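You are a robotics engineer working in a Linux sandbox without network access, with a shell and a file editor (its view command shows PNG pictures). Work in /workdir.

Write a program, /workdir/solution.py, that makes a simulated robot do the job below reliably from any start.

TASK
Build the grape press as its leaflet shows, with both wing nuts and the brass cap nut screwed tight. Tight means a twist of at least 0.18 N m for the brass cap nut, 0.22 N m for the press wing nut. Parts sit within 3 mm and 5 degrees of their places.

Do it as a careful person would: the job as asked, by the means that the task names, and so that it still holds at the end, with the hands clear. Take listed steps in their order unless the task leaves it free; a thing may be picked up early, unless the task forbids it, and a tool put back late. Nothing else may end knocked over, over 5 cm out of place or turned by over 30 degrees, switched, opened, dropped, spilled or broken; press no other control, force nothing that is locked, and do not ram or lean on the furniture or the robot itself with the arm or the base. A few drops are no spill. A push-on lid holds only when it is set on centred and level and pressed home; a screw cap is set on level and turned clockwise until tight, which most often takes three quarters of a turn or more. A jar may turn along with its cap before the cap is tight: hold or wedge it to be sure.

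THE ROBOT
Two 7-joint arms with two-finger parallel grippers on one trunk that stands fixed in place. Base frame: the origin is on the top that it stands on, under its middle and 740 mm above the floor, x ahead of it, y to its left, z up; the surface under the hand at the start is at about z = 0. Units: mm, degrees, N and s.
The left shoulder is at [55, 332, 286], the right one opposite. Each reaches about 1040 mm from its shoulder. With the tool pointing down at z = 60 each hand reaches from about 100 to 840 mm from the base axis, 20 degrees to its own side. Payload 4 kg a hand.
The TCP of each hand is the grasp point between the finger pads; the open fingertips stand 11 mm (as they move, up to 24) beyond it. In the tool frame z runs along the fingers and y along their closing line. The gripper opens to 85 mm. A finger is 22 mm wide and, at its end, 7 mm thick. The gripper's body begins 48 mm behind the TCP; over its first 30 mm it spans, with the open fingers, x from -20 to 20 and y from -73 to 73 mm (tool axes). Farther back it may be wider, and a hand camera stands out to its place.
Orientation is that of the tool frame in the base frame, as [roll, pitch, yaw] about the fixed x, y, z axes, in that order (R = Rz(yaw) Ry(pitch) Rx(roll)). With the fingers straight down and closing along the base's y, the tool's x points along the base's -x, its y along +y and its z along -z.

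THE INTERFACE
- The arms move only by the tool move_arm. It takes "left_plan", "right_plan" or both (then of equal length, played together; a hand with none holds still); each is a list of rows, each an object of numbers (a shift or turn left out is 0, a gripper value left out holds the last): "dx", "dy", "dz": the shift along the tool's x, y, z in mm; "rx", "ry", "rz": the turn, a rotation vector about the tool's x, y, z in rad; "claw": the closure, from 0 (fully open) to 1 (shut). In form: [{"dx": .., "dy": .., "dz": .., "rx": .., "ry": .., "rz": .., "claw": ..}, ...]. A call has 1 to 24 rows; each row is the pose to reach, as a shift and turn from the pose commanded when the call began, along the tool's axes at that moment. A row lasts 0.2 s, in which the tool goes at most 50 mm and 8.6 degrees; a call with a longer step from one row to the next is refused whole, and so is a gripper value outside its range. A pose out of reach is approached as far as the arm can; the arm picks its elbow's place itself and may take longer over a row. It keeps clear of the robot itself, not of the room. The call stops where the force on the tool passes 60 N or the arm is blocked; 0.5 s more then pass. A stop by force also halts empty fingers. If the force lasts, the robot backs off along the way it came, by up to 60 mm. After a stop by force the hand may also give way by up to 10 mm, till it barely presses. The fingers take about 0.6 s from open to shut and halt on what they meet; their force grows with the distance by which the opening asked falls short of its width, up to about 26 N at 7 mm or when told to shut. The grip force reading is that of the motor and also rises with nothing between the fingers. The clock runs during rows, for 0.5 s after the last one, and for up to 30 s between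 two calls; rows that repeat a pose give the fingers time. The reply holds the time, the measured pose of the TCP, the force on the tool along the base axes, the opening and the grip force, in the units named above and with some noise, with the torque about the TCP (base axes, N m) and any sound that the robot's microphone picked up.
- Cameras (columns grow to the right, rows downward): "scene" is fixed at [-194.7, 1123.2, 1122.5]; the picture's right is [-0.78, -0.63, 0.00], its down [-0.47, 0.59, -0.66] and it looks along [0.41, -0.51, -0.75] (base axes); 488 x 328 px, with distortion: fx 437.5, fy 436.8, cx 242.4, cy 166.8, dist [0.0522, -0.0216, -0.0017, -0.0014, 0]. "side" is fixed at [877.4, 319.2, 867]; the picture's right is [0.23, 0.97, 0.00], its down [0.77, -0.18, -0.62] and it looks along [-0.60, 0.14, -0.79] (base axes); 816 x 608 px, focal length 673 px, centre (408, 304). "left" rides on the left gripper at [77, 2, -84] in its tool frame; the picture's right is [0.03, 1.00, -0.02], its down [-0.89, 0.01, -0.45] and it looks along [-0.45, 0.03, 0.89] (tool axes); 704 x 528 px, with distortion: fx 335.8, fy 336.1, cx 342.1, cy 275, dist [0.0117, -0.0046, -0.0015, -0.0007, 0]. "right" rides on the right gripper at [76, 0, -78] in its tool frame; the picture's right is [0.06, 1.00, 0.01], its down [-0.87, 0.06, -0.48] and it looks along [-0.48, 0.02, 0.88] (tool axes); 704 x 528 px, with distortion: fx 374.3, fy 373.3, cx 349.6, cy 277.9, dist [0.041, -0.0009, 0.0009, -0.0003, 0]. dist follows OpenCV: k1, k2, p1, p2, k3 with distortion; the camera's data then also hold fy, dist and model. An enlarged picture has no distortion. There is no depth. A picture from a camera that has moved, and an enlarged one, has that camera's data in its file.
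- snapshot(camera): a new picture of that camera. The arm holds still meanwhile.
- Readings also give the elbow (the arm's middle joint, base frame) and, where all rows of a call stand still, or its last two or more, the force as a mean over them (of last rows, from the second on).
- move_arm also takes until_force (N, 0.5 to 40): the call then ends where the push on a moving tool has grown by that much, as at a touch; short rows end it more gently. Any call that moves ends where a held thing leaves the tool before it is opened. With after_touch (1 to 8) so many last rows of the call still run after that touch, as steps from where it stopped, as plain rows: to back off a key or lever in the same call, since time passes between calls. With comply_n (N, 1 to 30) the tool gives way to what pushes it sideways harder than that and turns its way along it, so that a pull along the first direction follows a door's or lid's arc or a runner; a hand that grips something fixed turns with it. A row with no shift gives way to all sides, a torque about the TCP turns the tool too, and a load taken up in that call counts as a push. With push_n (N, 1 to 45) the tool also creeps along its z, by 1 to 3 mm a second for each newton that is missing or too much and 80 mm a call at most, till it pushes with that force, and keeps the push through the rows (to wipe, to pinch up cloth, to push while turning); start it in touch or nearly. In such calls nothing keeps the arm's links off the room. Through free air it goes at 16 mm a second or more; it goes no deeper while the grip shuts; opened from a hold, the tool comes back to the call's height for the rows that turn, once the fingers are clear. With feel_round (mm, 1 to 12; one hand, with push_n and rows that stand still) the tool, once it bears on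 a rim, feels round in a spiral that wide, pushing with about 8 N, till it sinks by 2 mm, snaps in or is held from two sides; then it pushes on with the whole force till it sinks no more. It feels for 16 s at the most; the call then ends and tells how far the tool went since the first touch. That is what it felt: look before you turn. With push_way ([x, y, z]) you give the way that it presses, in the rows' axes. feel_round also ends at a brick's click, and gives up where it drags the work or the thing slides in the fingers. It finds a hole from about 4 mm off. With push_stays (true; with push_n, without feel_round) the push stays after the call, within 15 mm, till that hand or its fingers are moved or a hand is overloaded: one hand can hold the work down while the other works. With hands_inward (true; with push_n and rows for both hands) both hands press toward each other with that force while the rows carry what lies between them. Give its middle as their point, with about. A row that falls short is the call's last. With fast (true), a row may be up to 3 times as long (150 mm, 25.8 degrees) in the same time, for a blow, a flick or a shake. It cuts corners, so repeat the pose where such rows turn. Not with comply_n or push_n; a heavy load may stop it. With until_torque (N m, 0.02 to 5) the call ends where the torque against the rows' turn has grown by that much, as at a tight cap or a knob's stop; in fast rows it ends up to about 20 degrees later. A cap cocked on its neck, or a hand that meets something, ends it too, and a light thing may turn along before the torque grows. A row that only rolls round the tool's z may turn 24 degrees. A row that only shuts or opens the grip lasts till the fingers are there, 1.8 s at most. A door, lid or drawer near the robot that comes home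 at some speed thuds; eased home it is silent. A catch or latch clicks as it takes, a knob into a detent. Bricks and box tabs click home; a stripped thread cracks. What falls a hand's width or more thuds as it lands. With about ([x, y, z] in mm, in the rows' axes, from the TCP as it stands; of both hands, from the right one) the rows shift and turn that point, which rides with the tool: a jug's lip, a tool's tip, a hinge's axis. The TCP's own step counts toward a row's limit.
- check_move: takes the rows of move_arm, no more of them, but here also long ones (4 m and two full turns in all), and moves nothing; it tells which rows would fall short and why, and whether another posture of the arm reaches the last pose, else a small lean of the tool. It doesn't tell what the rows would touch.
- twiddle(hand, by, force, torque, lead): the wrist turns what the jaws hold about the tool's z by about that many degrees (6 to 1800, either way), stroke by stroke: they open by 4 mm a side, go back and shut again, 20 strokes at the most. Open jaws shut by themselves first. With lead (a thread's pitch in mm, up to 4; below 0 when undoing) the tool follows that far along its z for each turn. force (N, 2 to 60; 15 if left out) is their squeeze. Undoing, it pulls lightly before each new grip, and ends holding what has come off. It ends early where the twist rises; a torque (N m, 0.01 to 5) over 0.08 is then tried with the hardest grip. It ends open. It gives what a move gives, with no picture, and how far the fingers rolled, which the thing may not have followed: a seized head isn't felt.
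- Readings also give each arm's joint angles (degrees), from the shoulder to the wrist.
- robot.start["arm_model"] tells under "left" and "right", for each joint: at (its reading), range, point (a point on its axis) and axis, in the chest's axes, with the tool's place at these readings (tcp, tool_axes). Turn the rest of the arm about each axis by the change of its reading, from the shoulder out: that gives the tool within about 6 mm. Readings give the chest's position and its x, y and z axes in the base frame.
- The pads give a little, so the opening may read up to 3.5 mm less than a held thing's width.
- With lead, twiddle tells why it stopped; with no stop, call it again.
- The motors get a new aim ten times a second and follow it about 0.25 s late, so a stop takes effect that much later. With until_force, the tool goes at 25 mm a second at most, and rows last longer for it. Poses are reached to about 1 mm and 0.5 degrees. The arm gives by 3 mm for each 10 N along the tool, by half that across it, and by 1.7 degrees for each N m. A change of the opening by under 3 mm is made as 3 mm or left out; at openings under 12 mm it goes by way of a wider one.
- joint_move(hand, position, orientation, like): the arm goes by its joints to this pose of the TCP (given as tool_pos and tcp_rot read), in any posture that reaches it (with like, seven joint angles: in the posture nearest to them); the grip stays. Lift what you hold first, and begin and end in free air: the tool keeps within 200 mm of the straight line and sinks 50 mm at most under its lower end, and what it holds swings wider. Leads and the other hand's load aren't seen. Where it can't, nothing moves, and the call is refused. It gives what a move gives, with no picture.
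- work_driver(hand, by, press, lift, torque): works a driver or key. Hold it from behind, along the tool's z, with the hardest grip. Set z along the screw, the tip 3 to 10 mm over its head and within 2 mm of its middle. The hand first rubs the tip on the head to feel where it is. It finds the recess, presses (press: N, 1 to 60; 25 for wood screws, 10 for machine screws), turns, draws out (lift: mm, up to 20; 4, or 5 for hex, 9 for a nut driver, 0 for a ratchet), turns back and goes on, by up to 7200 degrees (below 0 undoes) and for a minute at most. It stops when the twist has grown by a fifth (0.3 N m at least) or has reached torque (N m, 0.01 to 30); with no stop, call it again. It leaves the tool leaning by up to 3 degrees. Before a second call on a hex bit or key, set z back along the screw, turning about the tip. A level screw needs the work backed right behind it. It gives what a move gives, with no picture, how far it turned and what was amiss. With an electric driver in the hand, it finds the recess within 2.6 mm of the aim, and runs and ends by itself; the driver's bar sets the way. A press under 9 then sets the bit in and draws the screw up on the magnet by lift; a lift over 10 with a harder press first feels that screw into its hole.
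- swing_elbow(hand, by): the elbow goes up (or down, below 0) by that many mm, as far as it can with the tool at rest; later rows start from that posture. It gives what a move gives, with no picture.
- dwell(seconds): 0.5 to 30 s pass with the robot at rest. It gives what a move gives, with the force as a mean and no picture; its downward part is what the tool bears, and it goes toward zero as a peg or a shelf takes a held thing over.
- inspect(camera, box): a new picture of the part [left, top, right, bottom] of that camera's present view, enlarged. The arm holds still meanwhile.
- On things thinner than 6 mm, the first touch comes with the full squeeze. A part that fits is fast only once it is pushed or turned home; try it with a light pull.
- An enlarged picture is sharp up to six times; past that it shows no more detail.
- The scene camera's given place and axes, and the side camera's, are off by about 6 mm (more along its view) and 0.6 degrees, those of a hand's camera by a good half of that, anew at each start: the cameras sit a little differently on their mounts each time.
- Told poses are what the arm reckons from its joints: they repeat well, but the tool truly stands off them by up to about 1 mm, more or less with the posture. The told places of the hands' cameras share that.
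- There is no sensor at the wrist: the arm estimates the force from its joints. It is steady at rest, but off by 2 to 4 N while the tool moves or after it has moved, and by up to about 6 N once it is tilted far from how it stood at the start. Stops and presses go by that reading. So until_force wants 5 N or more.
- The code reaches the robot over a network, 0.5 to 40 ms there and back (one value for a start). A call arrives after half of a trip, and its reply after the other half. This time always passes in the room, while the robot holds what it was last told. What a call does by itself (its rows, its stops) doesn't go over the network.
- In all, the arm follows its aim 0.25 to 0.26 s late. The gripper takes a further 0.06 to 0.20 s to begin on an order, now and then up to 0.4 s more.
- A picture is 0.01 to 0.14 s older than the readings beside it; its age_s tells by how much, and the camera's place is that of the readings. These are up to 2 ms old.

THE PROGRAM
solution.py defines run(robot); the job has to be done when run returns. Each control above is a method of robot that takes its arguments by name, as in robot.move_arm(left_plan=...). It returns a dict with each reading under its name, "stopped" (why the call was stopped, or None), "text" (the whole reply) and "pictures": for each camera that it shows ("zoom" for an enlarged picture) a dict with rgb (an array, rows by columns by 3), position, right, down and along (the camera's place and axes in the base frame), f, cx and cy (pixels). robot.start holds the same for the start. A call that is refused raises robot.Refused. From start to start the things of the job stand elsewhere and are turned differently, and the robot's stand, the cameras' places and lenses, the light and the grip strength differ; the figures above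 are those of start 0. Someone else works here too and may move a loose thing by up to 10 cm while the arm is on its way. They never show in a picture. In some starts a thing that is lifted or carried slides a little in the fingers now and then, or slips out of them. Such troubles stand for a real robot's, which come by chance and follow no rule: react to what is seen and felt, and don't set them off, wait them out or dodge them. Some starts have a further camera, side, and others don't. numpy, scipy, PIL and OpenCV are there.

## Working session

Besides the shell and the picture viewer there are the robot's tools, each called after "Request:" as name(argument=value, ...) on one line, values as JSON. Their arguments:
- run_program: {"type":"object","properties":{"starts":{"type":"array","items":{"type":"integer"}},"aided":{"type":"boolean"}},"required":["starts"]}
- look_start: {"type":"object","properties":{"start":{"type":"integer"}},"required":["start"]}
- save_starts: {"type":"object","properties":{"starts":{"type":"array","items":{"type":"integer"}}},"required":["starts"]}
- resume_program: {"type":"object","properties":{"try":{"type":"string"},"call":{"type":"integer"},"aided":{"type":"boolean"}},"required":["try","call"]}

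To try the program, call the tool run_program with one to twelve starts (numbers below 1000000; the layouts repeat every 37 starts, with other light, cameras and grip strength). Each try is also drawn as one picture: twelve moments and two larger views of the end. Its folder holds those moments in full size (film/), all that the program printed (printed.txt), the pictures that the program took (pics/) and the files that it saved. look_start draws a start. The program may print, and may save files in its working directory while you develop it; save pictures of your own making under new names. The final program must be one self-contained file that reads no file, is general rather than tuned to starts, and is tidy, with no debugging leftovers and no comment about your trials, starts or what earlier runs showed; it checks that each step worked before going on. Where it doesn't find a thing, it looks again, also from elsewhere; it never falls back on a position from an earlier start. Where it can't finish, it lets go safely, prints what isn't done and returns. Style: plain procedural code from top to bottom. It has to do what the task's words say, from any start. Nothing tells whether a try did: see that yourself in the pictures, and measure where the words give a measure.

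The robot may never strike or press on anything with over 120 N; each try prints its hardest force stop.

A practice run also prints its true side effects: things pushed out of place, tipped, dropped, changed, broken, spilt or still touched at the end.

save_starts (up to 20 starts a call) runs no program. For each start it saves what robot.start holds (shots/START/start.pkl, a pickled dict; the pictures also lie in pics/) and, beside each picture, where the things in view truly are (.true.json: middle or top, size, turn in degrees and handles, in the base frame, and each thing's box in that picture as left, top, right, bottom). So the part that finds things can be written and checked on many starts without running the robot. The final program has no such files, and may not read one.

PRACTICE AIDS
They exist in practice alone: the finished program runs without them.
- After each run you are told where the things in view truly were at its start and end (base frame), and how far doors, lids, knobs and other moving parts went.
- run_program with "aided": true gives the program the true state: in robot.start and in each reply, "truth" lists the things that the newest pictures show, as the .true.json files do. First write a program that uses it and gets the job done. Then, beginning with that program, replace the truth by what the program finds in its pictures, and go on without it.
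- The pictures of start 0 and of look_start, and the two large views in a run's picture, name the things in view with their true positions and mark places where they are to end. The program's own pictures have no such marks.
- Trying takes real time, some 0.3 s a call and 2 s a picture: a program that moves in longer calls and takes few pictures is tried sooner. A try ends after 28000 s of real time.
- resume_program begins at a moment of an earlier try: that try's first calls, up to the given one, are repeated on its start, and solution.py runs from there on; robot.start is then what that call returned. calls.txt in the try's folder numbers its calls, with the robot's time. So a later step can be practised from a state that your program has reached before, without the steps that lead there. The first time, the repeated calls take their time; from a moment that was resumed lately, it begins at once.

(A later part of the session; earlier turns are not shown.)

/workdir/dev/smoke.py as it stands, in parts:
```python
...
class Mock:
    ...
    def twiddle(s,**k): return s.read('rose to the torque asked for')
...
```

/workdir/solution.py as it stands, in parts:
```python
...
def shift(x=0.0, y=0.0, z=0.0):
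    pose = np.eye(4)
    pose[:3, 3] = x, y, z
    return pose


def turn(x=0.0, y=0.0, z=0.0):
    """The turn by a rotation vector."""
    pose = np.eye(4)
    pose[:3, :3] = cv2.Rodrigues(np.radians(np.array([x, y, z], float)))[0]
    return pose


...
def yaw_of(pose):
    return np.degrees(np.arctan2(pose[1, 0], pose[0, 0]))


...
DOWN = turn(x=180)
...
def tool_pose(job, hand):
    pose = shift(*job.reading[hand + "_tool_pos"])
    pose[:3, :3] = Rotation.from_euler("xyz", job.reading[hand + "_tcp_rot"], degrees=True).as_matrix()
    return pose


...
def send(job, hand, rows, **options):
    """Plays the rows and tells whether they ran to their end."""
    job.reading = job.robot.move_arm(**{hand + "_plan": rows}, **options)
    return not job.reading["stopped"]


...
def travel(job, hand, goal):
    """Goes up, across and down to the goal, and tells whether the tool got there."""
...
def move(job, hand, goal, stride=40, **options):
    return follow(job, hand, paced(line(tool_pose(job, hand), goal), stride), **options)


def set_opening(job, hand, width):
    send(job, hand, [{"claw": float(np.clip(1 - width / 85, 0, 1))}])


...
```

```bash
cd /workdir; cat > tmp/x.py <<'E'
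def run(robot):
    job=new_job_(robot)
    h=tool_pose(job,'left');G=(411.2,310.4,213.0) if h[1,3]>250 else (389.3,6.2,220.8)
    def p(r): print(r['time_s'],r['left_tool_pos'][2],r['left_tcp_rot'][2],r['left_grip_width'],r['left_gripper_force'],r['left_force'][2],r['left_torque'][2],r['stopped'] or '',*[l for l in r['text'].split('\n') if l.startswith(('fing','strok'))])
    def at(z,yaw=None):
        h=tool_pose(job,'left');move(job,'left',shift(*G)@shift(z=z)@turn(z=yaw_of(h) if yaw is None else yaw)@DOWN)
    Y=yaw_of(h)+job.reading['left_joint angles'][6]*0
    for tq in (.2,.25,.3,.35,.4,.45,.5):
        set_opening(job,'left',36);at(1,Y)
        r=job.reading=robot.twiddle(hand='left',by=60,force=60,torque=tq,lead=1);print(tq,end=' ');p(r)
    set_opening(job,'left',36);at(5,Y);set_opening(job,'left',0);p(job.reading)
    for i in range(6):
        send(job,'left',[{'dz':3}]*6);p(job.reading)
    send(job,'left',[{'dz':-12}]*2)
def new_job_(robot): return Record(robot=robot,reading=robot.start)
E
cat src/*.py tmp/x.py > solution.py
```

```text
(no output)
```

Request:
resume_program(try="054_start123", call=773)

```text
start 123: the program ran to its end; ended at 1708 s after 31 calls; force stops 0; side effects: gp handle is still touched; gp knob is still touched; picture: runs/059_start123/film.png
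truly, at the start (base frame, mm): grape press base middle [403.0, 314.0, 85.0], turned -117.0 degrees; strainer disc middle [287.0, 71.0, 6.0], turned -108.0 degrees; oak stave middle [701.0, 600.0, 51.0], turned -26.0 degrees; oak stave middle [686.0, 564.0, 51.0], turned -23.0 degrees; oak stave middle [670.0, 528.0, 51.0], turned -23.0 degrees; oak stave middle [655.0, 492.0, 51.0], turned -23.0 degrees; oak stave middle [640.0, 457.0, 51.0], turned -23.0 degrees; oak stave middle [645.0, 624.0, 51.0], turned -23.0 degrees; oak stave middle [630.0, 588.0, 51.0], turned 156.0 degrees; oak stave middle [614.0, 552.0, 51.0], turned -23.0 degrees; oak stave middle [599.0, 517.0, 51.0], turned -23.0 degrees; oak stave middle [567.0, 470.0, 51.0], turned -23.0 degrees; basket hoop middle [459.0, 109.0, 10.0], turned -91.0 degrees; press crossbar middle [406.0, 551.0, 42.0], turned -161.0 degrees; spindle handle middle [560.0, 273.0, 2.0], turned 95.0 degrees; thick washer middle [118.0, 149.0, -1.0], turned -176.0 degrees
truly, at the end (base frame, mm): grape press base middle [403.0, 314.0, 85.0], turned -117.0 degrees; strainer disc middle [411.0, 309.0, 34.0], turned -75.0 degrees; oak stave middle [403.0, 363.0, 69.0], turned 9.0 degrees; oak stave middle [436.0, 358.0, 69.0], turned -26.0 degrees; oak stave middle [358.0, 318.0, 69.0], turned -98.0 degrees; oak stave middle [464.0, 302.0, 69.0], turned 81.0 degrees; oak stave middle [450.0, 272.0, 69.0], turned 45.0 degrees; oak stave middle [420.0, 257.0, 69.0], turned 10.0 degrees; oak stave middle [387.0, 262.0, 69.0], turned 153.0 degrees; oak stave middle [364.0, 285.0, 69.0], turned -63.0 degrees; oak stave middle [459.0, 334.0, 69.0], turned 117.0 degrees; oak stave middle [374.0, 347.0, 69.0], turned 45.0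 degrees; basket hoop middle [412.0, 310.0, 119.0], turned 64.0 degrees; press crossbar middle [411.0, 310.0, 148.0], turned -117.0 degrees; spindle handle middle [412.0, 310.0, 181.0], turned 63.0 degrees; thick washer middle [455.0, 394.0, 162.0], turned 110.0 degrees
0.2 1619.7 214.6 140.6 35.8 0.1 -1.1 0.07  fingers rolled: 60.0 strokes: 1
0.25 1629.8 213.4 140.5 35.8 0.0 -2.6 0.28  fingers rolled: 60.0 strokes: 1
0.3 1640.0 214.5 140.5 35.8 0.0 -2.7 0.27  fingers rolled: 60.0 strokes: 1
0.35 1651.3 214.2 140.5 35.8 0.1 -1.2 0.18  fingers rolled: 60.0 strokes: 1
0.4 1670.6 213.7 141.4 35.5 0.0 -2.7 0.37  fingers rolled: 60.0 strokes: 2
0.45 1680.8 214.2 140.2 35.8 0.1 -2.4 0.35  fingers rolled: 60.0 strokes: 1
0.5 1692.1 214.3 140.5 35.5 0.1 -0.6 0.23  fingers rolled: 60.0 strokes: 1
1696.4 217.9 -159.4 23.7 32.0 -1.7 0.1 
1698.1 217.9 -159.4 23.7 31.7 6.3 0.13 
1699.8 217.8 -159.3 23.7 32.0 13.7 0.17 
1701.5 217.6 -159.2 23.7 31.8 20.6 0.19 
1703.3 214.4 -159.3 23.7 32.0 20.4 0.21 
1705.0 211.5 -159.3 23.7 31.7 19.2 0.25 
1706.7 211.5 -159.3 23.7 32.1 28.2 0.27
```

Request:
resume_program(try="054_start127", call=787)

```text
start 127: the program ran to its end; ended at 1719 s after 31 calls; force stops 0; side effects: gp knob is still touched; picture: runs/060_start127/film.png
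truly, at the start (base frame, mm): grape press base middle [380.0, 8.0, 86.0], turned -91.0 degrees; strainer disc middle [124.0, 25.0, 3.0], turned 66.0 degrees; oak stave middle [458.0, 425.0, 50.0], turned 40.0 degrees; oak stave middle [484.0, 394.0, 50.0], turned 40.0 degrees; oak stave middle [511.0, 363.0, 50.0], turned -141.0 degrees; oak stave middle [537.0, 332.0, 50.0], turned 40.0 degrees; oak stave middle [563.0, 301.0, 50.0], turned 40.0 degrees; oak stave middle [409.0, 383.0, 50.0], turned 40.0 degrees; oak stave middle [436.0, 352.0, 50.0], turned 40.0 degrees; oak stave middle [462.0, 321.0, 50.0], turned 40.0 degrees; oak stave middle [488.0, 290.0, 50.0], turned 40.0 degrees; oak stave middle [515.0, 259.0, 50.0], turned 40.0 degrees; basket hoop middle [487.0, -192.0, 8.0], turned -70.0 degrees; press crossbar middle [214.0, 212.0, 41.0], turned 23.0 degrees; spindle handle middle [546.0, 8.0, -1.0], turned 88.0 degrees; thick washer middle [357.0, -277.0, -4.0], turned -108.0 degrees
truly, at the end (base frame, mm): grape press base middle [380.0, 8.0, 86.0], turned -91.0 degrees; strainer disc middle [389.0, 6.0, 32.0], turned -74.0 degrees; oak stave middle [391.0, 63.0, 69.0], turned -2.0 degrees; oak stave middle [336.0, -9.0, 69.0], turned -73.0 degrees; oak stave middle [422.0, -38.0, 69.0], turned 35.0 degrees; oak stave middle [443.0, 24.0, 69.0], turned -72.0 degrees; oak stave middle [337.0, 25.0, 69.0], turned -109.0 degrees; oak stave middle [389.0, -48.0, 69.0], turned -1.0 degrees; oak stave middle [443.0, -11.0, 69.0], turned 71.0 degrees; oak stave middle [356.0, -38.0, 69.0], turned -37.0 degrees; oak stave middle [423.0, 52.0, 69.0], turned -37.0 degrees; oak stave middle [358.0, 53.0, 69.0], turned 35.0 degrees; basket hoop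 middle [389.0, 5.0, 121.0], turned 88.0 degrees; press crossbar middle [389.0, 7.0, 152.0], turned 89.0 degrees; spindle handle middle [389.0, 6.0, 186.0], turned 89.0 degrees; thick washer middle [392.0, 106.0, 166.0], turned 170.0 degrees
0.2 1631.3 222.4 -136.8 37.6 0.0 -0.5 -0.2 the twist at the wrist rose to the torque asked for fingers rolled: 32.0 strokes: 2
0.25 1645.9 222.0 -133.1 37.6 0.0 -0.5 -0.1 the twist at the wrist rose to the torque asked for fingers rolled: 1.0 strokes: 2
0.3 1660.2 221.6 -136.0 37.6 0.0 0.3 -0.07 the twist at the wrist rose to the torque asked for fingers rolled: 2.0 strokes: 2
0.35 1674.5 222.0 -137.9 37.6 0.1 0.1 -0.16 the twist at the wrist rose to the torque asked for fingers rolled: 2.0 strokes: 2
0.4 1683.1 222.0 170.3 37.6 0.0 -0.1 -0.08  fingers rolled: 60.0 strokes: 1
0.45 1693.2 222.1 170.1 37.6 0.0 0.0 -0.03  fingers rolled: 60.0 strokes: 1
0.5 1703.5 221.6 170.4 37.6 0.0 1.0 -0.08  fingers rolled: 60.0 strokes: 1
1708.0 226.6 -129.5 25.2 31.8 -0.1 -0.13 
1709.8 226.6 -129.5 25.2 31.4 5.7 -0.14 
1711.5 226.6 -129.5 25.2 32.4 11.5 -0.15 
1713.2 226.5 -129.5 25.2 31.8 16.7 -0.16 
1714.9 226.5 -129.5 25.2 31.8 23.0 -0.14 
1716.7 225.0 -129.6 25.2 31.9 27.1 -0.14 
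1718.4 224.9 -129.6 25.2 31.7 32.4 -0.17
```

```bash
cd /workdir
cat > tmp/x.py <<'E'
def run(robot):
    job=new_job_(robot)
    for box in ([300,200,420,290],[320,260,380,305]):
        r=robot.inspect(camera='left',box=box)
        print([(t['name']) for t in r.get('truth',[])], [t for t in r.get('truth',[]) if 'nut' in t['name']])
    r=robot.snapshot(camera='left')
    print([(t['name']) for t in r.get('truth',[])], [t for t in r.get('truth',[]) if 'nut' in t['name']])
def new_job_(robot): return Record(robot=robot,reading=robot.start)
E
cat src/*.py tmp/x.py > solution.py
```

```text
(no output)
```

Request:
resume_program(try="054_start131", call=796, aided=true)

```text
start 131: the program ran to its end; ended at 1454 s after 3 calls; force stops 0; side effects: gp knob is still touched; picture: runs/061_start131/film.png
truly, at the start (base frame, mm): grape press base middle [347.0, 117.0, 82.0], turned -85.0 degrees; strainer disc middle [238.0, -86.0, 2.0], turned 173.0 degrees; oak stave middle [310.0, 348.0, 47.0], turned 108.0 degrees; oak stave middle [348.0, 360.0, 47.0], turned 108.0 degrees; oak stave middle [385.0, 373.0, 47.0], turned 108.0 degrees; oak stave middle [423.0, 385.0, 47.0], turned -72.0 degrees; oak stave middle [460.0, 397.0, 47.0], turned 108.0 degrees; oak stave middle [329.0, 289.0, 47.0], turned 108.0 degrees; oak stave middle [367.0, 301.0, 47.0], turned 108.0 degrees; oak stave middle [404.0, 314.0, 47.0], turned 105.0 degrees; oak stave middle [442.0, 326.0, 47.0], turned 108.0 degrees; oak stave middle [480.0, 338.0, 47.0], turned 108.0 degrees; basket hoop middle [431.0, -136.0, 6.0], turned -76.0 degrees; press crossbar middle [531.0, 239.0, 38.0], turned -117.0 degrees; spindle handle middle [495.0, 30.0, -3.0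], turned 89.0 degrees; thick washer middle [72.0, 89.0, -5.0], turned 137.0 degrees
truly, at the end (base frame, mm): grape press base middle [347.0, 116.0, 82.0], turned -85.0 degrees; strainer disc middle [358.0, 118.0, 30.0], turned -161.0 degrees; oak stave middle [307.0, 96.0, 66.0], turned -67.0 degrees; oak stave middle [385.0, 164.0, 66.0], turned -31.0 degrees; oak stave middle [407.0, 139.0, 66.0], turned 113.0 degrees; oak stave middle [329.0, 71.0, 66.0], turned -31.0 degrees; oak stave middle [353.0, 171.0, 66.0], turned 5.0 degrees; oak stave middle [362.0, 63.0, 66.0], turned -175.0 degrees; oak stave middle [410.0, 105.0, 66.0], turned -103.0 degrees; oak stave middle [393.0, 77.0, 66.0], turned 41.0 degrees; oak stave middle [321.0, 158.0, 66.0], turned 41.0 degrees; oak stave middle [304.0, 129.0, 66.0], turned 77.0 degrees; basket hoop middle [358.0, 117.0, 116.0], turned 94.0 degrees; press crossbar middle [357.0, 117.0, 146.0], turned 95.0 degrees; spindle handle middle [357.0, 117.0, 180.0], turned -85.0 degrees; thick washer middle [349.0, 212.0, 160.0], turned -87.0 degrees
['grape press base', 'strainer disc', 'oak stave', 'oak stave', 'oak stave', 'oak stave', 'oak stave', 'oak stave', 'oak stave', 'oak stave', 'oak stave', 'oak stave', 'basket hoop', 'press crossbar', 'spindle handle', 'thick washer'] []
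['grape press base', 'strainer disc', 'oak stave', 'oak stave', 'oak stave', 'oak stave', 'oak stave', 'oak stave', 'oak stave', 'oak stave', 'oak stave', 'oak stave', 'basket hoop', 'press crossbar', 'spindle handle', 'thick washer'] []
['grape press base', 'strainer disc', 'oak stave', 'oak stave', 'oak stave', 'oak stave', 'oak stave', 'oak stave', 'oak stave', 'oak stave', 'oak stave', 'oak stave', 'basket hoop', 'press crossbar', 'spindle handle', 'thick washer'] []
```

```bash
cd /workdir; cat > tmp/xh.py <<'E'
def new_job_(robot): return Record(robot=robot,reading=robot.start)
G=(357.1,116.8,212.6)
def at(job,z,yaw=None,dx=0,dy=0):
    h=tool_pose(job,'left');move(job,'left',shift(*G)@shift(z=z)@turn(z=yaw_of(h) if yaw is None else yaw)@shift(dx,dy)@DOWN)
def state(job,label):
    set_opening(job,'left',45)
    at(job,70)
    travel(job,'left',shift(*G)@shift(z=150)@turn(z=20)@DOWN)
    T=shift(*G)@shift(z=-15)@turn(z=20)@turn(y=40)@DOWN@shift(-77-.12*250,0,84-250)
    move(job,'left',T)
    r=job.robot.inspect(camera='left',box=[250,0,450,150])
    print(label,len(r['truth']),[(t['centre'],{k:v for k,v in t.items() if 'turn' in k or 'yaw' in k}) for t in r['truth'] if 'cap nut' in t['name']])
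    at(job,70,20)
def tw(job,by,**k):
    r=job.reading=job.robot.twiddle(hand='left',by=by,lead=1,**k);print('  tw',by,k,round(r['left_tool_pos'][2]-G[2],1),r['stopped'],*[l for l in r['text'].split('\n') if l.startswith(('fing','strok'))])
E
cat > tmp/x.py <<'E'
def run(robot):
    job=new_job_(robot)
    tw(job,680,force=20);state(job,'680')
    at(job,2);tw(job,1200,force=20);state(job,'1880')
    for f,by in ((5,100),(5,100),(5,100),(5,100),(5,100),(10,90),(15,90),(20,90),(60,90),(60,90)):
        at(job,1);tw(job,by,force=f,torque=1 if f>20 else .05);state(job,'f%d'%f)
E
cat src/*.py tmp/xh.py tmp/x.py > solution.py
```

```text
(no output)
```

Request:
resume_program(try="054_start131", call=796, aided=true)

```text
start 131: the program ran to its end; ended at 1805 s after 109 calls; force stops 0; side effects: none; picture: runs/062_start131/film.png
truly, at the start (base frame, mm): grape press base middle [347.0, 117.0, 82.0], turned -85.0 degrees; strainer disc middle [238.0, -86.0, 2.0], turned 173.0 degrees; oak stave middle [310.0, 348.0, 47.0], turned 108.0 degrees; oak stave middle [348.0, 360.0, 47.0], turned 108.0 degrees; oak stave middle [385.0, 373.0, 47.0], turned 108.0 degrees; oak stave middle [423.0, 385.0, 47.0], turned -72.0 degrees; oak stave middle [460.0, 397.0, 47.0], turned 108.0 degrees; oak stave middle [329.0, 289.0, 47.0], turned 108.0 degrees; oak stave middle [367.0, 301.0, 47.0], turned 108.0 degrees; oak stave middle [404.0, 314.0, 47.0], turned 105.0 degrees; oak stave middle [442.0, 326.0, 47.0], turned 108.0 degrees; oak stave middle [480.0, 338.0, 47.0], turned 108.0 degrees; basket hoop middle [431.0, -136.0, 6.0], turned -76.0 degrees; press crossbar middle [531.0, 239.0, 38.0], turned -117.0 degrees; spindle handle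 middle [495.0, 30.0, -3.0], turned 89.0 degrees; thick washer middle [72.0, 89.0, -5.0], turned 137.0 degrees
truly, at the end (base frame, mm): grape press base middle [347.0, 116.0, 82.0], turned -85.0 degrees; strainer disc middle [358.0, 118.0, 30.0], turned -161.0 degrees; oak stave middle [307.0, 96.0, 66.0], turned -67.0 degrees; oak stave middle [385.0, 164.0, 66.0], turned -31.0 degrees; oak stave middle [407.0, 139.0, 66.0], turned 113.0 degrees; oak stave middle [329.0, 71.0, 66.0], turned -31.0 degrees; oak stave middle [353.0, 171.0, 66.0], turned 5.0 degrees; oak stave middle [362.0, 63.0, 66.0], turned -175.0 degrees; oak stave middle [410.0, 105.0, 66.0], turned -103.0 degrees; oak stave middle [393.0, 77.0, 66.0], turned 41.0 degrees; oak stave middle [321.0, 158.0, 66.0], turned 41.0 degrees; oak stave middle [304.0, 129.0, 66.0], turned 77.0 degrees; basket hoop middle [357.0, 117.0, 116.0], turned 94.0 degrees; press crossbar middle [357.0, 118.0, 146.0], turned 95.0 degrees; spindle handle middle [357.0, 117.0, 180.0], turned -85.0 degrees; thick washer middle [349.0, 212.0, 160.0], turned -88.0 degrees
  tw 680 {'force': 20} 3.2 None fingers rolled: 680.0 strokes: 5
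680 16 []
  tw 1200 {'force': 20} -1.2 None fingers rolled: 1000.0 strokes: 6
1880 16 []
  tw 100 {'force': 5, 'torque': 0.05} 0.3 None fingers rolled: 100.0 strokes: 3
f5 16 []
  tw 100 {'force': 5, 'torque': 0.05} 0.7 None fingers rolled: 100.0 strokes: 2
f5 16 []
  tw 100 {'force': 5, 'torque': 0.05} 0.4 the twist at the wrist rose to the torque asked for fingers rolled: 32.0 strokes: 2
f5 16 []
  tw 100 {'force': 5, 'torque': 0.05} 0.7 the twist at the wrist rose to the torque asked for fingers rolled: 1.0 strokes: 2
f5 16 []
  tw 100 {'force': 5, 'torque': 0.05} 0.9 the twist at the wrist rose to the torque asked for fingers rolled: 0.0 strokes: 2
f5 16 []
  tw 90 {'force': 10, 'torque': 0.05} 0.5 the twist at the wrist rose to the torque asked for fingers rolled: 0.0 strokes: 2
f10 16 []
  tw 90 {'force': 15, 'torque': 0.05} 1.1 the twist at the wrist rose to the torque asked for fingers rolled: 0.0 strokes: 2
f15 16 []
  tw 90 {'force': 20, 'torque': 0.05} 0.8 the twist at the wrist rose to the torque asked for fingers rolled: 0.0 strokes: 2
f20 16 []
  tw 90 {'force': 60, 'torque': 1} 0.6 None fingers rolled: 90.0 strokes: 2
f60 16 []
  tw 90 {'force': 60, 'torque': 1} 0.5 None fingers rolled: 90.0 strokes: 2
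f60 16 []
```

```bash
cd /workdir && wc -l src/*.py && cat mk.sh
```

```text
   79 src/a_geom.py
  107 src/b_shapes.py
  120 src/c_parts.py
  188 src/d_arms.py
  227 src/e_vision.py
  365 src/f_survey.py
  261 src/g_plan.py
  363 src/h_run.py
 1710 total
#!/bin/sh
cd /workdir; cat src/*.py "$@" > solution.py; python3 -c "import solution" && wc -l solution.py
```

```bash
cd /workdir && cat src/h_run.py
```

```text
# ---------------------------------------------------------------- keeping track of the parts

ON_SEAT = (2, 2, 0.7, 1.5, 1.5, 3)


def close_look(job, hand, name, pose):
    return look(job, hand, middle_of(job, name, pose), view_radius(name))


def right_way_up(job, picture, sighting, screens):
    """The cap nut has much the same outline either way up; it stands on its dome if the edges of its bore match too."""
    other = fit_round(job, [picture], "cap nut", upended(job, "cap nut", sighting.pose), AT_REST, screens)
    domed, bored = sorted((sighting, other), key=lambda each: lean_of(each.pose))
    return bored if bored.score > domed.score - 0.08 else domed


def sight(job, hand, part, seated=False):
    """A close look at a part; tells whether it was seen near its known pose, and corrects that."""
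    facts, screens, fallen = PARTS[part.name], bodies(job, but=part), is_fallen(part.pose)
    picture, stave = close_look(job, hand, part.name, part.pose), part.name == "stave" and not fallen
    level = not stave and is_near(part.pose, lying(job, part.name, part.pose), 4, 1)
    spread = np.array(ON_SEAT if seated else ON_TABLE if level else IN_RACK) * (1, 1, 1, 1, 1, facts.period > 0 or fallen)
    found = locate(job, picture, part.name, part.pose, 6 if stave else 12, 90 if facts.lookalike else 12, spread, 2, screens)
    best = best_of(found + [fit_round(job, [picture], part.name, guess, np.minimum(spread, (2, 2, 2, 2, 2, 8)), screens)
                            for guess in (leanings(part.pose) if stave else [part.pose])])
    if best.score < facts.sure or best.share < 0.4:
        return False
    if part.name == "cap nut" and not seated and abs(best.pose[2, 2]) > 0.9:
        best = right_way_up(job, picture, best, screens)
    part.pose = best.pose @ turn(z=180 * (abs(yaw_of(inv(part.pose) @ best.pose)) > 90))
    return True


def sight_held(job, plan):
    """Sinks a little and measures how the part sits in the fingers; it may have slid along the pads and swung between them.

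    Only the edges that keep their place in the picture while the hand sinks are the part's."""
    name, hand, screens = plan.part.name, plan.hand, bodies(job, but=plan.part)
    before = close_look(job, hand, name, tool_pose(job, hand) @ plan.held)
    move(job, hand, shift(z=-30) @ tool_pose(job, hand), 15, until_force=15)
    picture = take_picture(job, hand, before.frame)
    picture.edges = np.where(before.edges[..., 2:] < picture.edges[..., 2:], before.edges, picture.edges)
    firm = 2 if name == "hoop" else 0.5
    twist = {"wing nut": 8, "hoop": 0.3}.get(name, 2 * (PARTS[name].period > 0))
    spread = (2, 2, 1, *((firm, 3) if abs(plan.grasp.tool[1, 1]) > 0.7 else (3, firm)), twist)
    best = fit_round(job, [picture], name, picture.tool @ plan.held, spread, screens)
    if best.score < PARTS[name].sure + 0.2:
        pinch = shift(z=fingertip(plan.grasp.width) - 6)
        slides = [pinch @ shift(x, 0, z) @ turn(y=angle) @ inv(pinch) @ plan.held
                  for x, z, angle in itertools.product((-5, 0, 5), (0, 5, 10), range(-16, 17, 8))]
        for held in slides + [plan.held @ turn(z=twist * steps) for steps in (-3, -2, 2, 3)]:
            slid = fit(job, [picture], name, picture.tool @ held, spread, 2, screens)
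            if slid.score > best.score + 0.03:
                best = slid
    if best.score < 0.75 * PARTS[name].sure:
        return False
    plan.held = inv(picture.tool) @ best.pose
    return True


def sight_started(job, plan):
    """Measures, without backing off, how far a part has gone onto its seat; tells whether it was seen there."""
    name = plan.part.name
    picture = close_look(job, plan.hand, name, plan.goal)
    best = best_of(fit_round(job, [picture], name, shift(z=z) @ plan.goal, (2, 2, 2, 2, 2, 0.3)) for z in (0, 5, 10))
    if best.score > PARTS[name].sure:
        plan.part.pose, plan.held = best.pose, inv(picture.tool) @ best.pose
    return best.score > PARTS[name].sure


def move_base(job, pose):
    """Notes the base's pose, and with it the poses of the parts that sit on it."""
    for thing in job.things:
        if thing.seat is not None:
            thing.pose = placed_on(job, pose, thing.seat)


def sight_seat(job, plan):
    """Measures the goal from where the hand is now, by the thing that takes the part; tells whether that was there."""
    facts, on_base = PARTS[plan.part.name], inv(job.base.pose) @ plan.goal
    host = min(named(job, facts.host), key=lambda thing: apart(thing.pose, plan.goal))
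    if plan.seat[2, 3] > 150:
        picture = look(job, plan.hand, plan.goal[:3, 3], facts.radius + 45)
    else:
        picture = look(job, plan.hand, apply(job.base.pose, (0, 0, 60)), 140)
    spread = (2, 2, 0.3, 0.02, 0.02, 0.5 * (host.name != "washer"))
    best = fit_round(job, [picture], host.name, host.pose, spread, bodies(job, but=host))
    if best.score > PARTS[host.name].sure:
        move_base(job, best.pose @ inv(host.pose) @ job.base.pose)
        plan.goal = job.base.pose @ on_base
    return best.score > PARTS[host.name].sure or best.share < 0.15


# ---------------------------------------------------------------- handling parts

def holds(job, plan):
    width = plan.grasp.width
    return max(0.7 * width, width - 4) < opening(job, plan.hand) < width + 3 + abs(plan.grasp.slant) / 3


def drag(job, plan):
    """Presses the shut fingertips on the part and pulls it along."""
    hand, start, end = plan.hand, plan.source @ plan.grasp.tool, plan.goal @ plan.grasp.tool
    if visit(job, hand, start @ shift(z=-HOVER)):
        set_opening(job, hand, 0)
        if move(job, hand, start @ shift(z=-3), 5, until_force=12):
            follow(job, hand, [start] * 5 + paced(line(start, end), 6), push_n=9, push_way=(-start[2, :3]).tolist(), until_force=20)
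        move(job, hand, tool_pose(job, hand) @ shift(z=-HOVER), 25)
        set_opening(job, hand, 85)
    job.failed.append((hand, start))
    find_again(job, plan.part, plan.goal)


def take(job, plan):
    """Grips the part, if it still lies where it was planned for."""
    hand, part, grasp = plan.hand, plan.part, plan.grasp
    part.pose = plan.source
    if visit(job, hand, part.pose @ grasp.before @ shift(z=-HOVER)):
        set_opening(job, hand, 85)
        if not sight(job, hand, part):
            find_again(job, part, part.pose)
        if not is_near(plan.source, part.pose, 6, 8):
            return False
        tool = part.pose @ grasp.before
        set_opening(job, hand, grasp.open)
        if move(job, hand, tool @ shift(z=-35), until_force=15) and move(job, hand, tool, 5, until_force=12):
            picture = close_look(job, hand, part.name, part.pose)
            best = fit_round(job, [picture], part.name, part.pose, AT_REST, bodies(job, but=part))
            if best.score > 0.6 * PARTS[part.name].sure:
                pinched = apply(inv(picture.tool) @ best.pose, grasp.centre) * (1, 0, 1)
                plan.source, plan.held = best.pose, shift(*pinched - apply(inv(grasp.tool), grasp.centre)) @ inv(grasp.tool)
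                set_opening(job, hand, 0)
                if holds(job, plan):
                    return True
                set_opening(job, hand, grasp.open)
        move(job, hand, tool @ shift(z=-HOVER))
    job.failed.append((hand, part.pose @ grasp.before))
    return False


def lower(job, plan, goal, lead):
    """Lowers the held part till it bears on something, eases off, and tells how far it stays above the goal."""
    hand, tool, here = plan.hand, goal @ inv(plan.held), tool_pose(job, plan.hand)
    above = shift(z=(here - tool)[2, 3]) @ tool
    if not follow(job, hand, paced(line(here, above), 15) + paced(line(above, shift(z=lead + 5) @ tool), 15), until_force=15):
        return UNFIT
    if move(job, hand, shift(z=-1.5) @ tool, 3, until_force=PARTS[plan.part.name].push):
        here = tool_pose(job, hand)
        follow(job, hand, [shift(z=(here - tool)[2, 3] + 1.5) @ here])
    return (tool_pose(job, hand) - tool)[2, 3]


def insert(job, plan):
    """Carries the held part to the press and tells whether it got onto its seat, or is ready to be fastened there."""
    hand, name = plan.hand, plan.part.name
    lead = PARTS[name].lead * job.size
    for aside in ((0, 0), (1.5, 0), (-1.5, 0), (0, 1.5), (0, -1.5), (3, 0), (-3, 0)):
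        go = move if any(aside) else travel
        if not (holds(job, plan) and go(job, hand, shift(z=PARTS[name].hover) @ plan.goal @ inv(plan.held))):
            break
        plan.part.pose = tool_pose(job, hand) @ plan.held
        if not sight_seat(job, plan):
            find_again(job, job.base, job.base.pose)
            move_base(job, job.base.pose)
            return False
        if not (holds(job, plan) and sight_held(job, plan)):
            break
        if name == "hoop" or lower(job, plan, plan.goal @ shift(*aside), lead) < (lead + 3 if "nut" in name else 7):
            return holds(job, plan)
    if holds(job, plan):
        job.failed.append((hand, plan.goal @ plan.grasp.tool))
    return False


def set_down(job, plan, place):
    """Carries the held part to a place on the table or in the rack, and tells whether it rests there."""
    plan.seat, plan.goal = None, place
    hover = shift(z=PARTS[plan.part.name].hover) @ place @ inv(plan.held)
    if not ((visit(job, plan.hand, hover) or is_near(tool_pose(job, plan.hand), hover, 40, 10)) and holds(job, plan)):
        return False
    return lower(job, plan, place, 22) < 12


def carry(job, plan):
    """Lifts the held part and tells whether it got onto the press; else it is set down on its way there, or put back."""
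    inserted, places = False, [plan.source] if plan.seat is not None else [plan.goal, plan.source]
    try:
        move(job, plan.hand, shift(z=40) @ tool_pose(job, plan.hand), 12)
        inserted = plan.seat is not None and insert(job, plan)
    finally:
        for place in places:
            if inserted or not holds(job, plan) or set_down(job, plan, place):
                break
    return inserted


def let_go(job, plan):
    """Opens the fingers and backs off; tells whether the part was left upright at its goal or its source, and notes its pose."""
    hand, part = plan.hand, plan.part
    part.pose = tool_pose(job, hand) @ plan.held
    places = [place for place in (plan.goal, plan.source) if apart(part.pose, place) < 20 and not is_fallen(place)]
    if places and not is_started(part, plan.goal):
        part.pose = places[0] @ turn(z=yaw_of(inv(places[0]) @ part.pose))
    set_opening(job, hand, max(plan.grasp.open, opening(job, hand)))
    if tool_pose(job, hand)[2, 3] < TRAVEL_HEIGHT - HOVER:
        move(job, hand, tool_pose(job, hand) @ shift(z=-HOVER), 25)
    return len(places) > 0


def press_hoop(job, plan):
    """Presses the hoop onto the staves and centres it. Held by one lug, it has to be leaned to its far side and stirred."""
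    hand, lug, rows = plan.hand, shift(*plan.grasp.centre), np.arange(1, 97)
    leans = np.interp(rows, (6, 30, 84, 94), (0, 5, 5, 0)) * np.sign(plan.grasp.centre[1])
    stirs = np.interp(rows, (6, 18, 76, 86), (0, 3, 3, 0)) * np.exp(1j * np.pi * rows / 6)
    for depth in (13.5, 15, 17, 19):
        height = min((tool_pose(job, hand) @ plan.held - plan.goal)[2, 3], 18)
        move(job, hand, shift(z=height) @ plan.goal @ inv(plan.held), 15)
        heights = np.interp(rows, (0, 6, 40, 84, 94), (height, height / 2, -depth, -depth, -1))
        follow(job, hand, [plan.goal @ shift(stir.real, stir.imag, z) @ lug @ turn(x=lean) @ inv(lug) @ inv(plan.held)
                           for z, lean, stir in zip(heights, leans, stirs)], until_force=30)
        if not sight_started(job, plan):
            break
        height = (plan.part.pose - plan.goal)[2, 3]
        if height < 1.5 and lean_of(plan.part.pose) < 2:
            if holds(job, plan):
                move(job, hand, shift(z=height) @ plan.goal @ inv(plan.held), 1)
            return True
        if not holds(job, plan):
            break
    return False


def screw_wing_nut(job, plan):
    """Turns the held wing nut down by half turns. It is tight when the torque rises with its wings against the pads."""
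    hand, held = plan.hand, plan.held
    held = turn(z=-wrap(yaw_of(held), 180)) @ shift(*-held[:3, 3]) @ held
    held[:3, 3] = plan.held[:3, 3]
    first = nut = tool_pose(job, hand) @ held
    begin, stops = wrap(yaw_of(inv(nut) @ plan.goal) - 105) + 105, 0
    for _ in range(26):
        angles = np.linspace(0, np.clip(225 - begin, 10, 180), 25)[1:]
        rows = [{"rz": float(np.radians(angle)), "dz": float(STUD_PITCH * angle / 360)} for angle in angles]
        pushing = {"push_n": 6} if nut[2, 3] > first[2, 3] - 1 else {}
        ran = send(job, hand, rows, about=held[:3, 3].tolist(), until_torque=0.6, **pushing)
        set_opening(job, hand, 62)
        picture = look(job, hand, nut[:3, 3], 45)
        unslipped = picture.tool @ held
        best = best_of(fit(job, [picture], "wing nut", unslipped @ turn(z=lag), (2, 2, 2, 1, 1, 8), 1.5) for lag in range(-24, 57, 8))
        if best.score < PARTS["wing nut"].sure:
            return False
        nut, plan.held = best.pose, inv(picture.tool) @ best.pose
        stops = stops + 1 if not ran and yaw_of(inv(unslipped) @ nut) > 24 else 0
        if stops == 2:
            return True
        start = shift(*first[:2, 3], nut[2, 3]) @ turn(z=yaw_of(plan.goal))
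        now, begin = wrap(yaw_of(inv(unslipped) @ start) - 105) + 105, wrap(yaw_of(inv(nut) @ start) - 75, 180) + 75
        way_back = [start @ turn(z=-angle) @ inv(held) for angle in np.linspace(now, begin, 12)]
        follow(job, hand, way_back, fast=True)
        follow(job, hand, way_back[-1:])
        set_opening(job, hand, 0)
    return False


def screw_cap_nut(job, plan):
    """Turns the held cap nut down till it has twice borne the torque. The fingertips are kept off the handle."""
    lowest, stops = shift(z=4) @ plan.goal @ inv(plan.held), 0
    for _ in range(10):
        job.reading = job.robot.twiddle(hand=plan.hand, by=680, force=20, torque=0.35, lead=SPINDLE_PITCH)
        borne = re.search(r"torque asked|at about ([\d.]+) N m", job.reading["stopped"] or "")
        stops += bool(borne) and float(borne[1] or 0.35) > 0.2
        if stops == 2:
            return sight_started(job, plan)
        here = tool_pose(job, plan.hand)
        move(job, plan.hand, shift(z=max(0, (lowest - here)[2, 3])) @ here)
    return False


def is_seated(plan):
    """Whether the part is at its goal. A nut is judged by its height, as tightening it may shift the whole press."""
    part, middle = plan.part, shift(*SHAPES[plan.part.name].points.mean(0))
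    if "nut" in part.name:
        return is_started(part, plan.goal) and abs((part.pose - plan.goal)[2, 3]) < 3
    return is_near(part.pose @ middle, plan.goal @ middle, 3, 5)


def mount(job, name, seat):
    """Puts a part on its seat, and tries again till it is seen to sit there."""
    fasten = {"hoop": press_hoop, "wing nut": screw_wing_nut, "cap nut": screw_cap_nut}.get(name)
    for _ in range(16):
        plan = plan_for(job, name, seat)
        if plan.cost >= UNFIT:
            raise Stuck(f"the {name} is out of reach")
        if not plan.grasp.width:
            drag(job, plan)
            continue
        if not take(job, plan):
            continue
        part = plan.part
        try:
            inserted = plan.seat is not None and is_started(part, plan.goal) or carry(job, plan)
            fast = not fasten or inserted and fasten(job, plan)
        finally:
            known = let_go(job, plan)
        if not (known and sight(job, plan.hand, part, inserted)):
            find_again(job, part, plan.source)
        elif inserted and not is_seated(plan):
            sight_seat(job, plan)
        if plan.seat is not None and fast and is_seated(plan):
            part.seat = seat @ turn(z=yaw_of(inv(job.base.pose @ seat) @ part.pose))
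            move_base(job, job.base.pose)
            return
    raise Stuck(f"the {name} could not be fitted")


# ---------------------------------------------------------------- the job

def new_job(robot):
    job = Record(robot=robot, reading=robot.start, cameras={}, size=1.0, things=[], views_used=[], failed=[],
                 base=Record(name="base", pose=None, seat=np.eye(4)))
    for hand in SIDE:
        shot = robot.start["pictures"][hand]
        told = inv(tool_pose(job, hand)) @ camera_pose(shot)
        job.cameras[hand] = Record(told=told, mount=told, focal=shot["f"], centre=np.array([shot["cx"], shot["cy"]]),
                                   frame=np.array(shot["rgb"].shape[1::-1]))
    job.hand = min(SIDE, key=lambda hand: tool_pose(job, hand)[1, 3] * SIDE[hand])
    return job


def steps(job):
    """The parts and their seats in the leaflet's order. The slots that are hardest to get at are filled first."""
    def stretch(seat):
        return abs(min(apart(placed_on(job, job.base.pose, seat), shift(*shoulder)) for shoulder in SHOULDER.values()) - 480)

    slots = [turn(z=36 * slot) @ shift(SLOT_RADIUS, 0, FLOOR) @ turn(z=90) for slot in range(10)]
    return ([("strainer", shift(z=FLOOR))]
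            + [("stave", slot) for slot in slots[::5] + sorted(slots[1:5] + slots[6:], key=stretch, reverse=True)]
            + [("hoop", shift(z=117)), ("crossbar", shift(z=116))]
            + [("washer", shift(side * POST, 0, 176)) for side in (1, -1)]
            + [("wing nut", shift(side * POST, 0, 184)) for side in (1, -1)]
            + [("handle", shift(z=194)), ("cap nut", shift(z=208))])


def run(robot):
    job = new_job(robot)
    try:
        for _ in range(3):
            find_base(job)
            if calibrate(job):
                break
        else:
            raise Stuck("the base could not be measured")
        survey(job)
        find_staves(job)
        for name, seat in steps(job):
            mount(job, name, seat)
    except (Stuck, robot.Refused) as reason:
        loose = [thing.name for thing in job.things if thing.seat is None and "rack" not in thing.name]
        print(f"Not done, as {reason}. Still to be fitted:", ", ".join(loose) or "all parts")
    for hand in sorted(SIDE, key=lambda hand: hand != job.hand):
        with contextlib.suppress(robot.Refused):
            park(job, hand)
```

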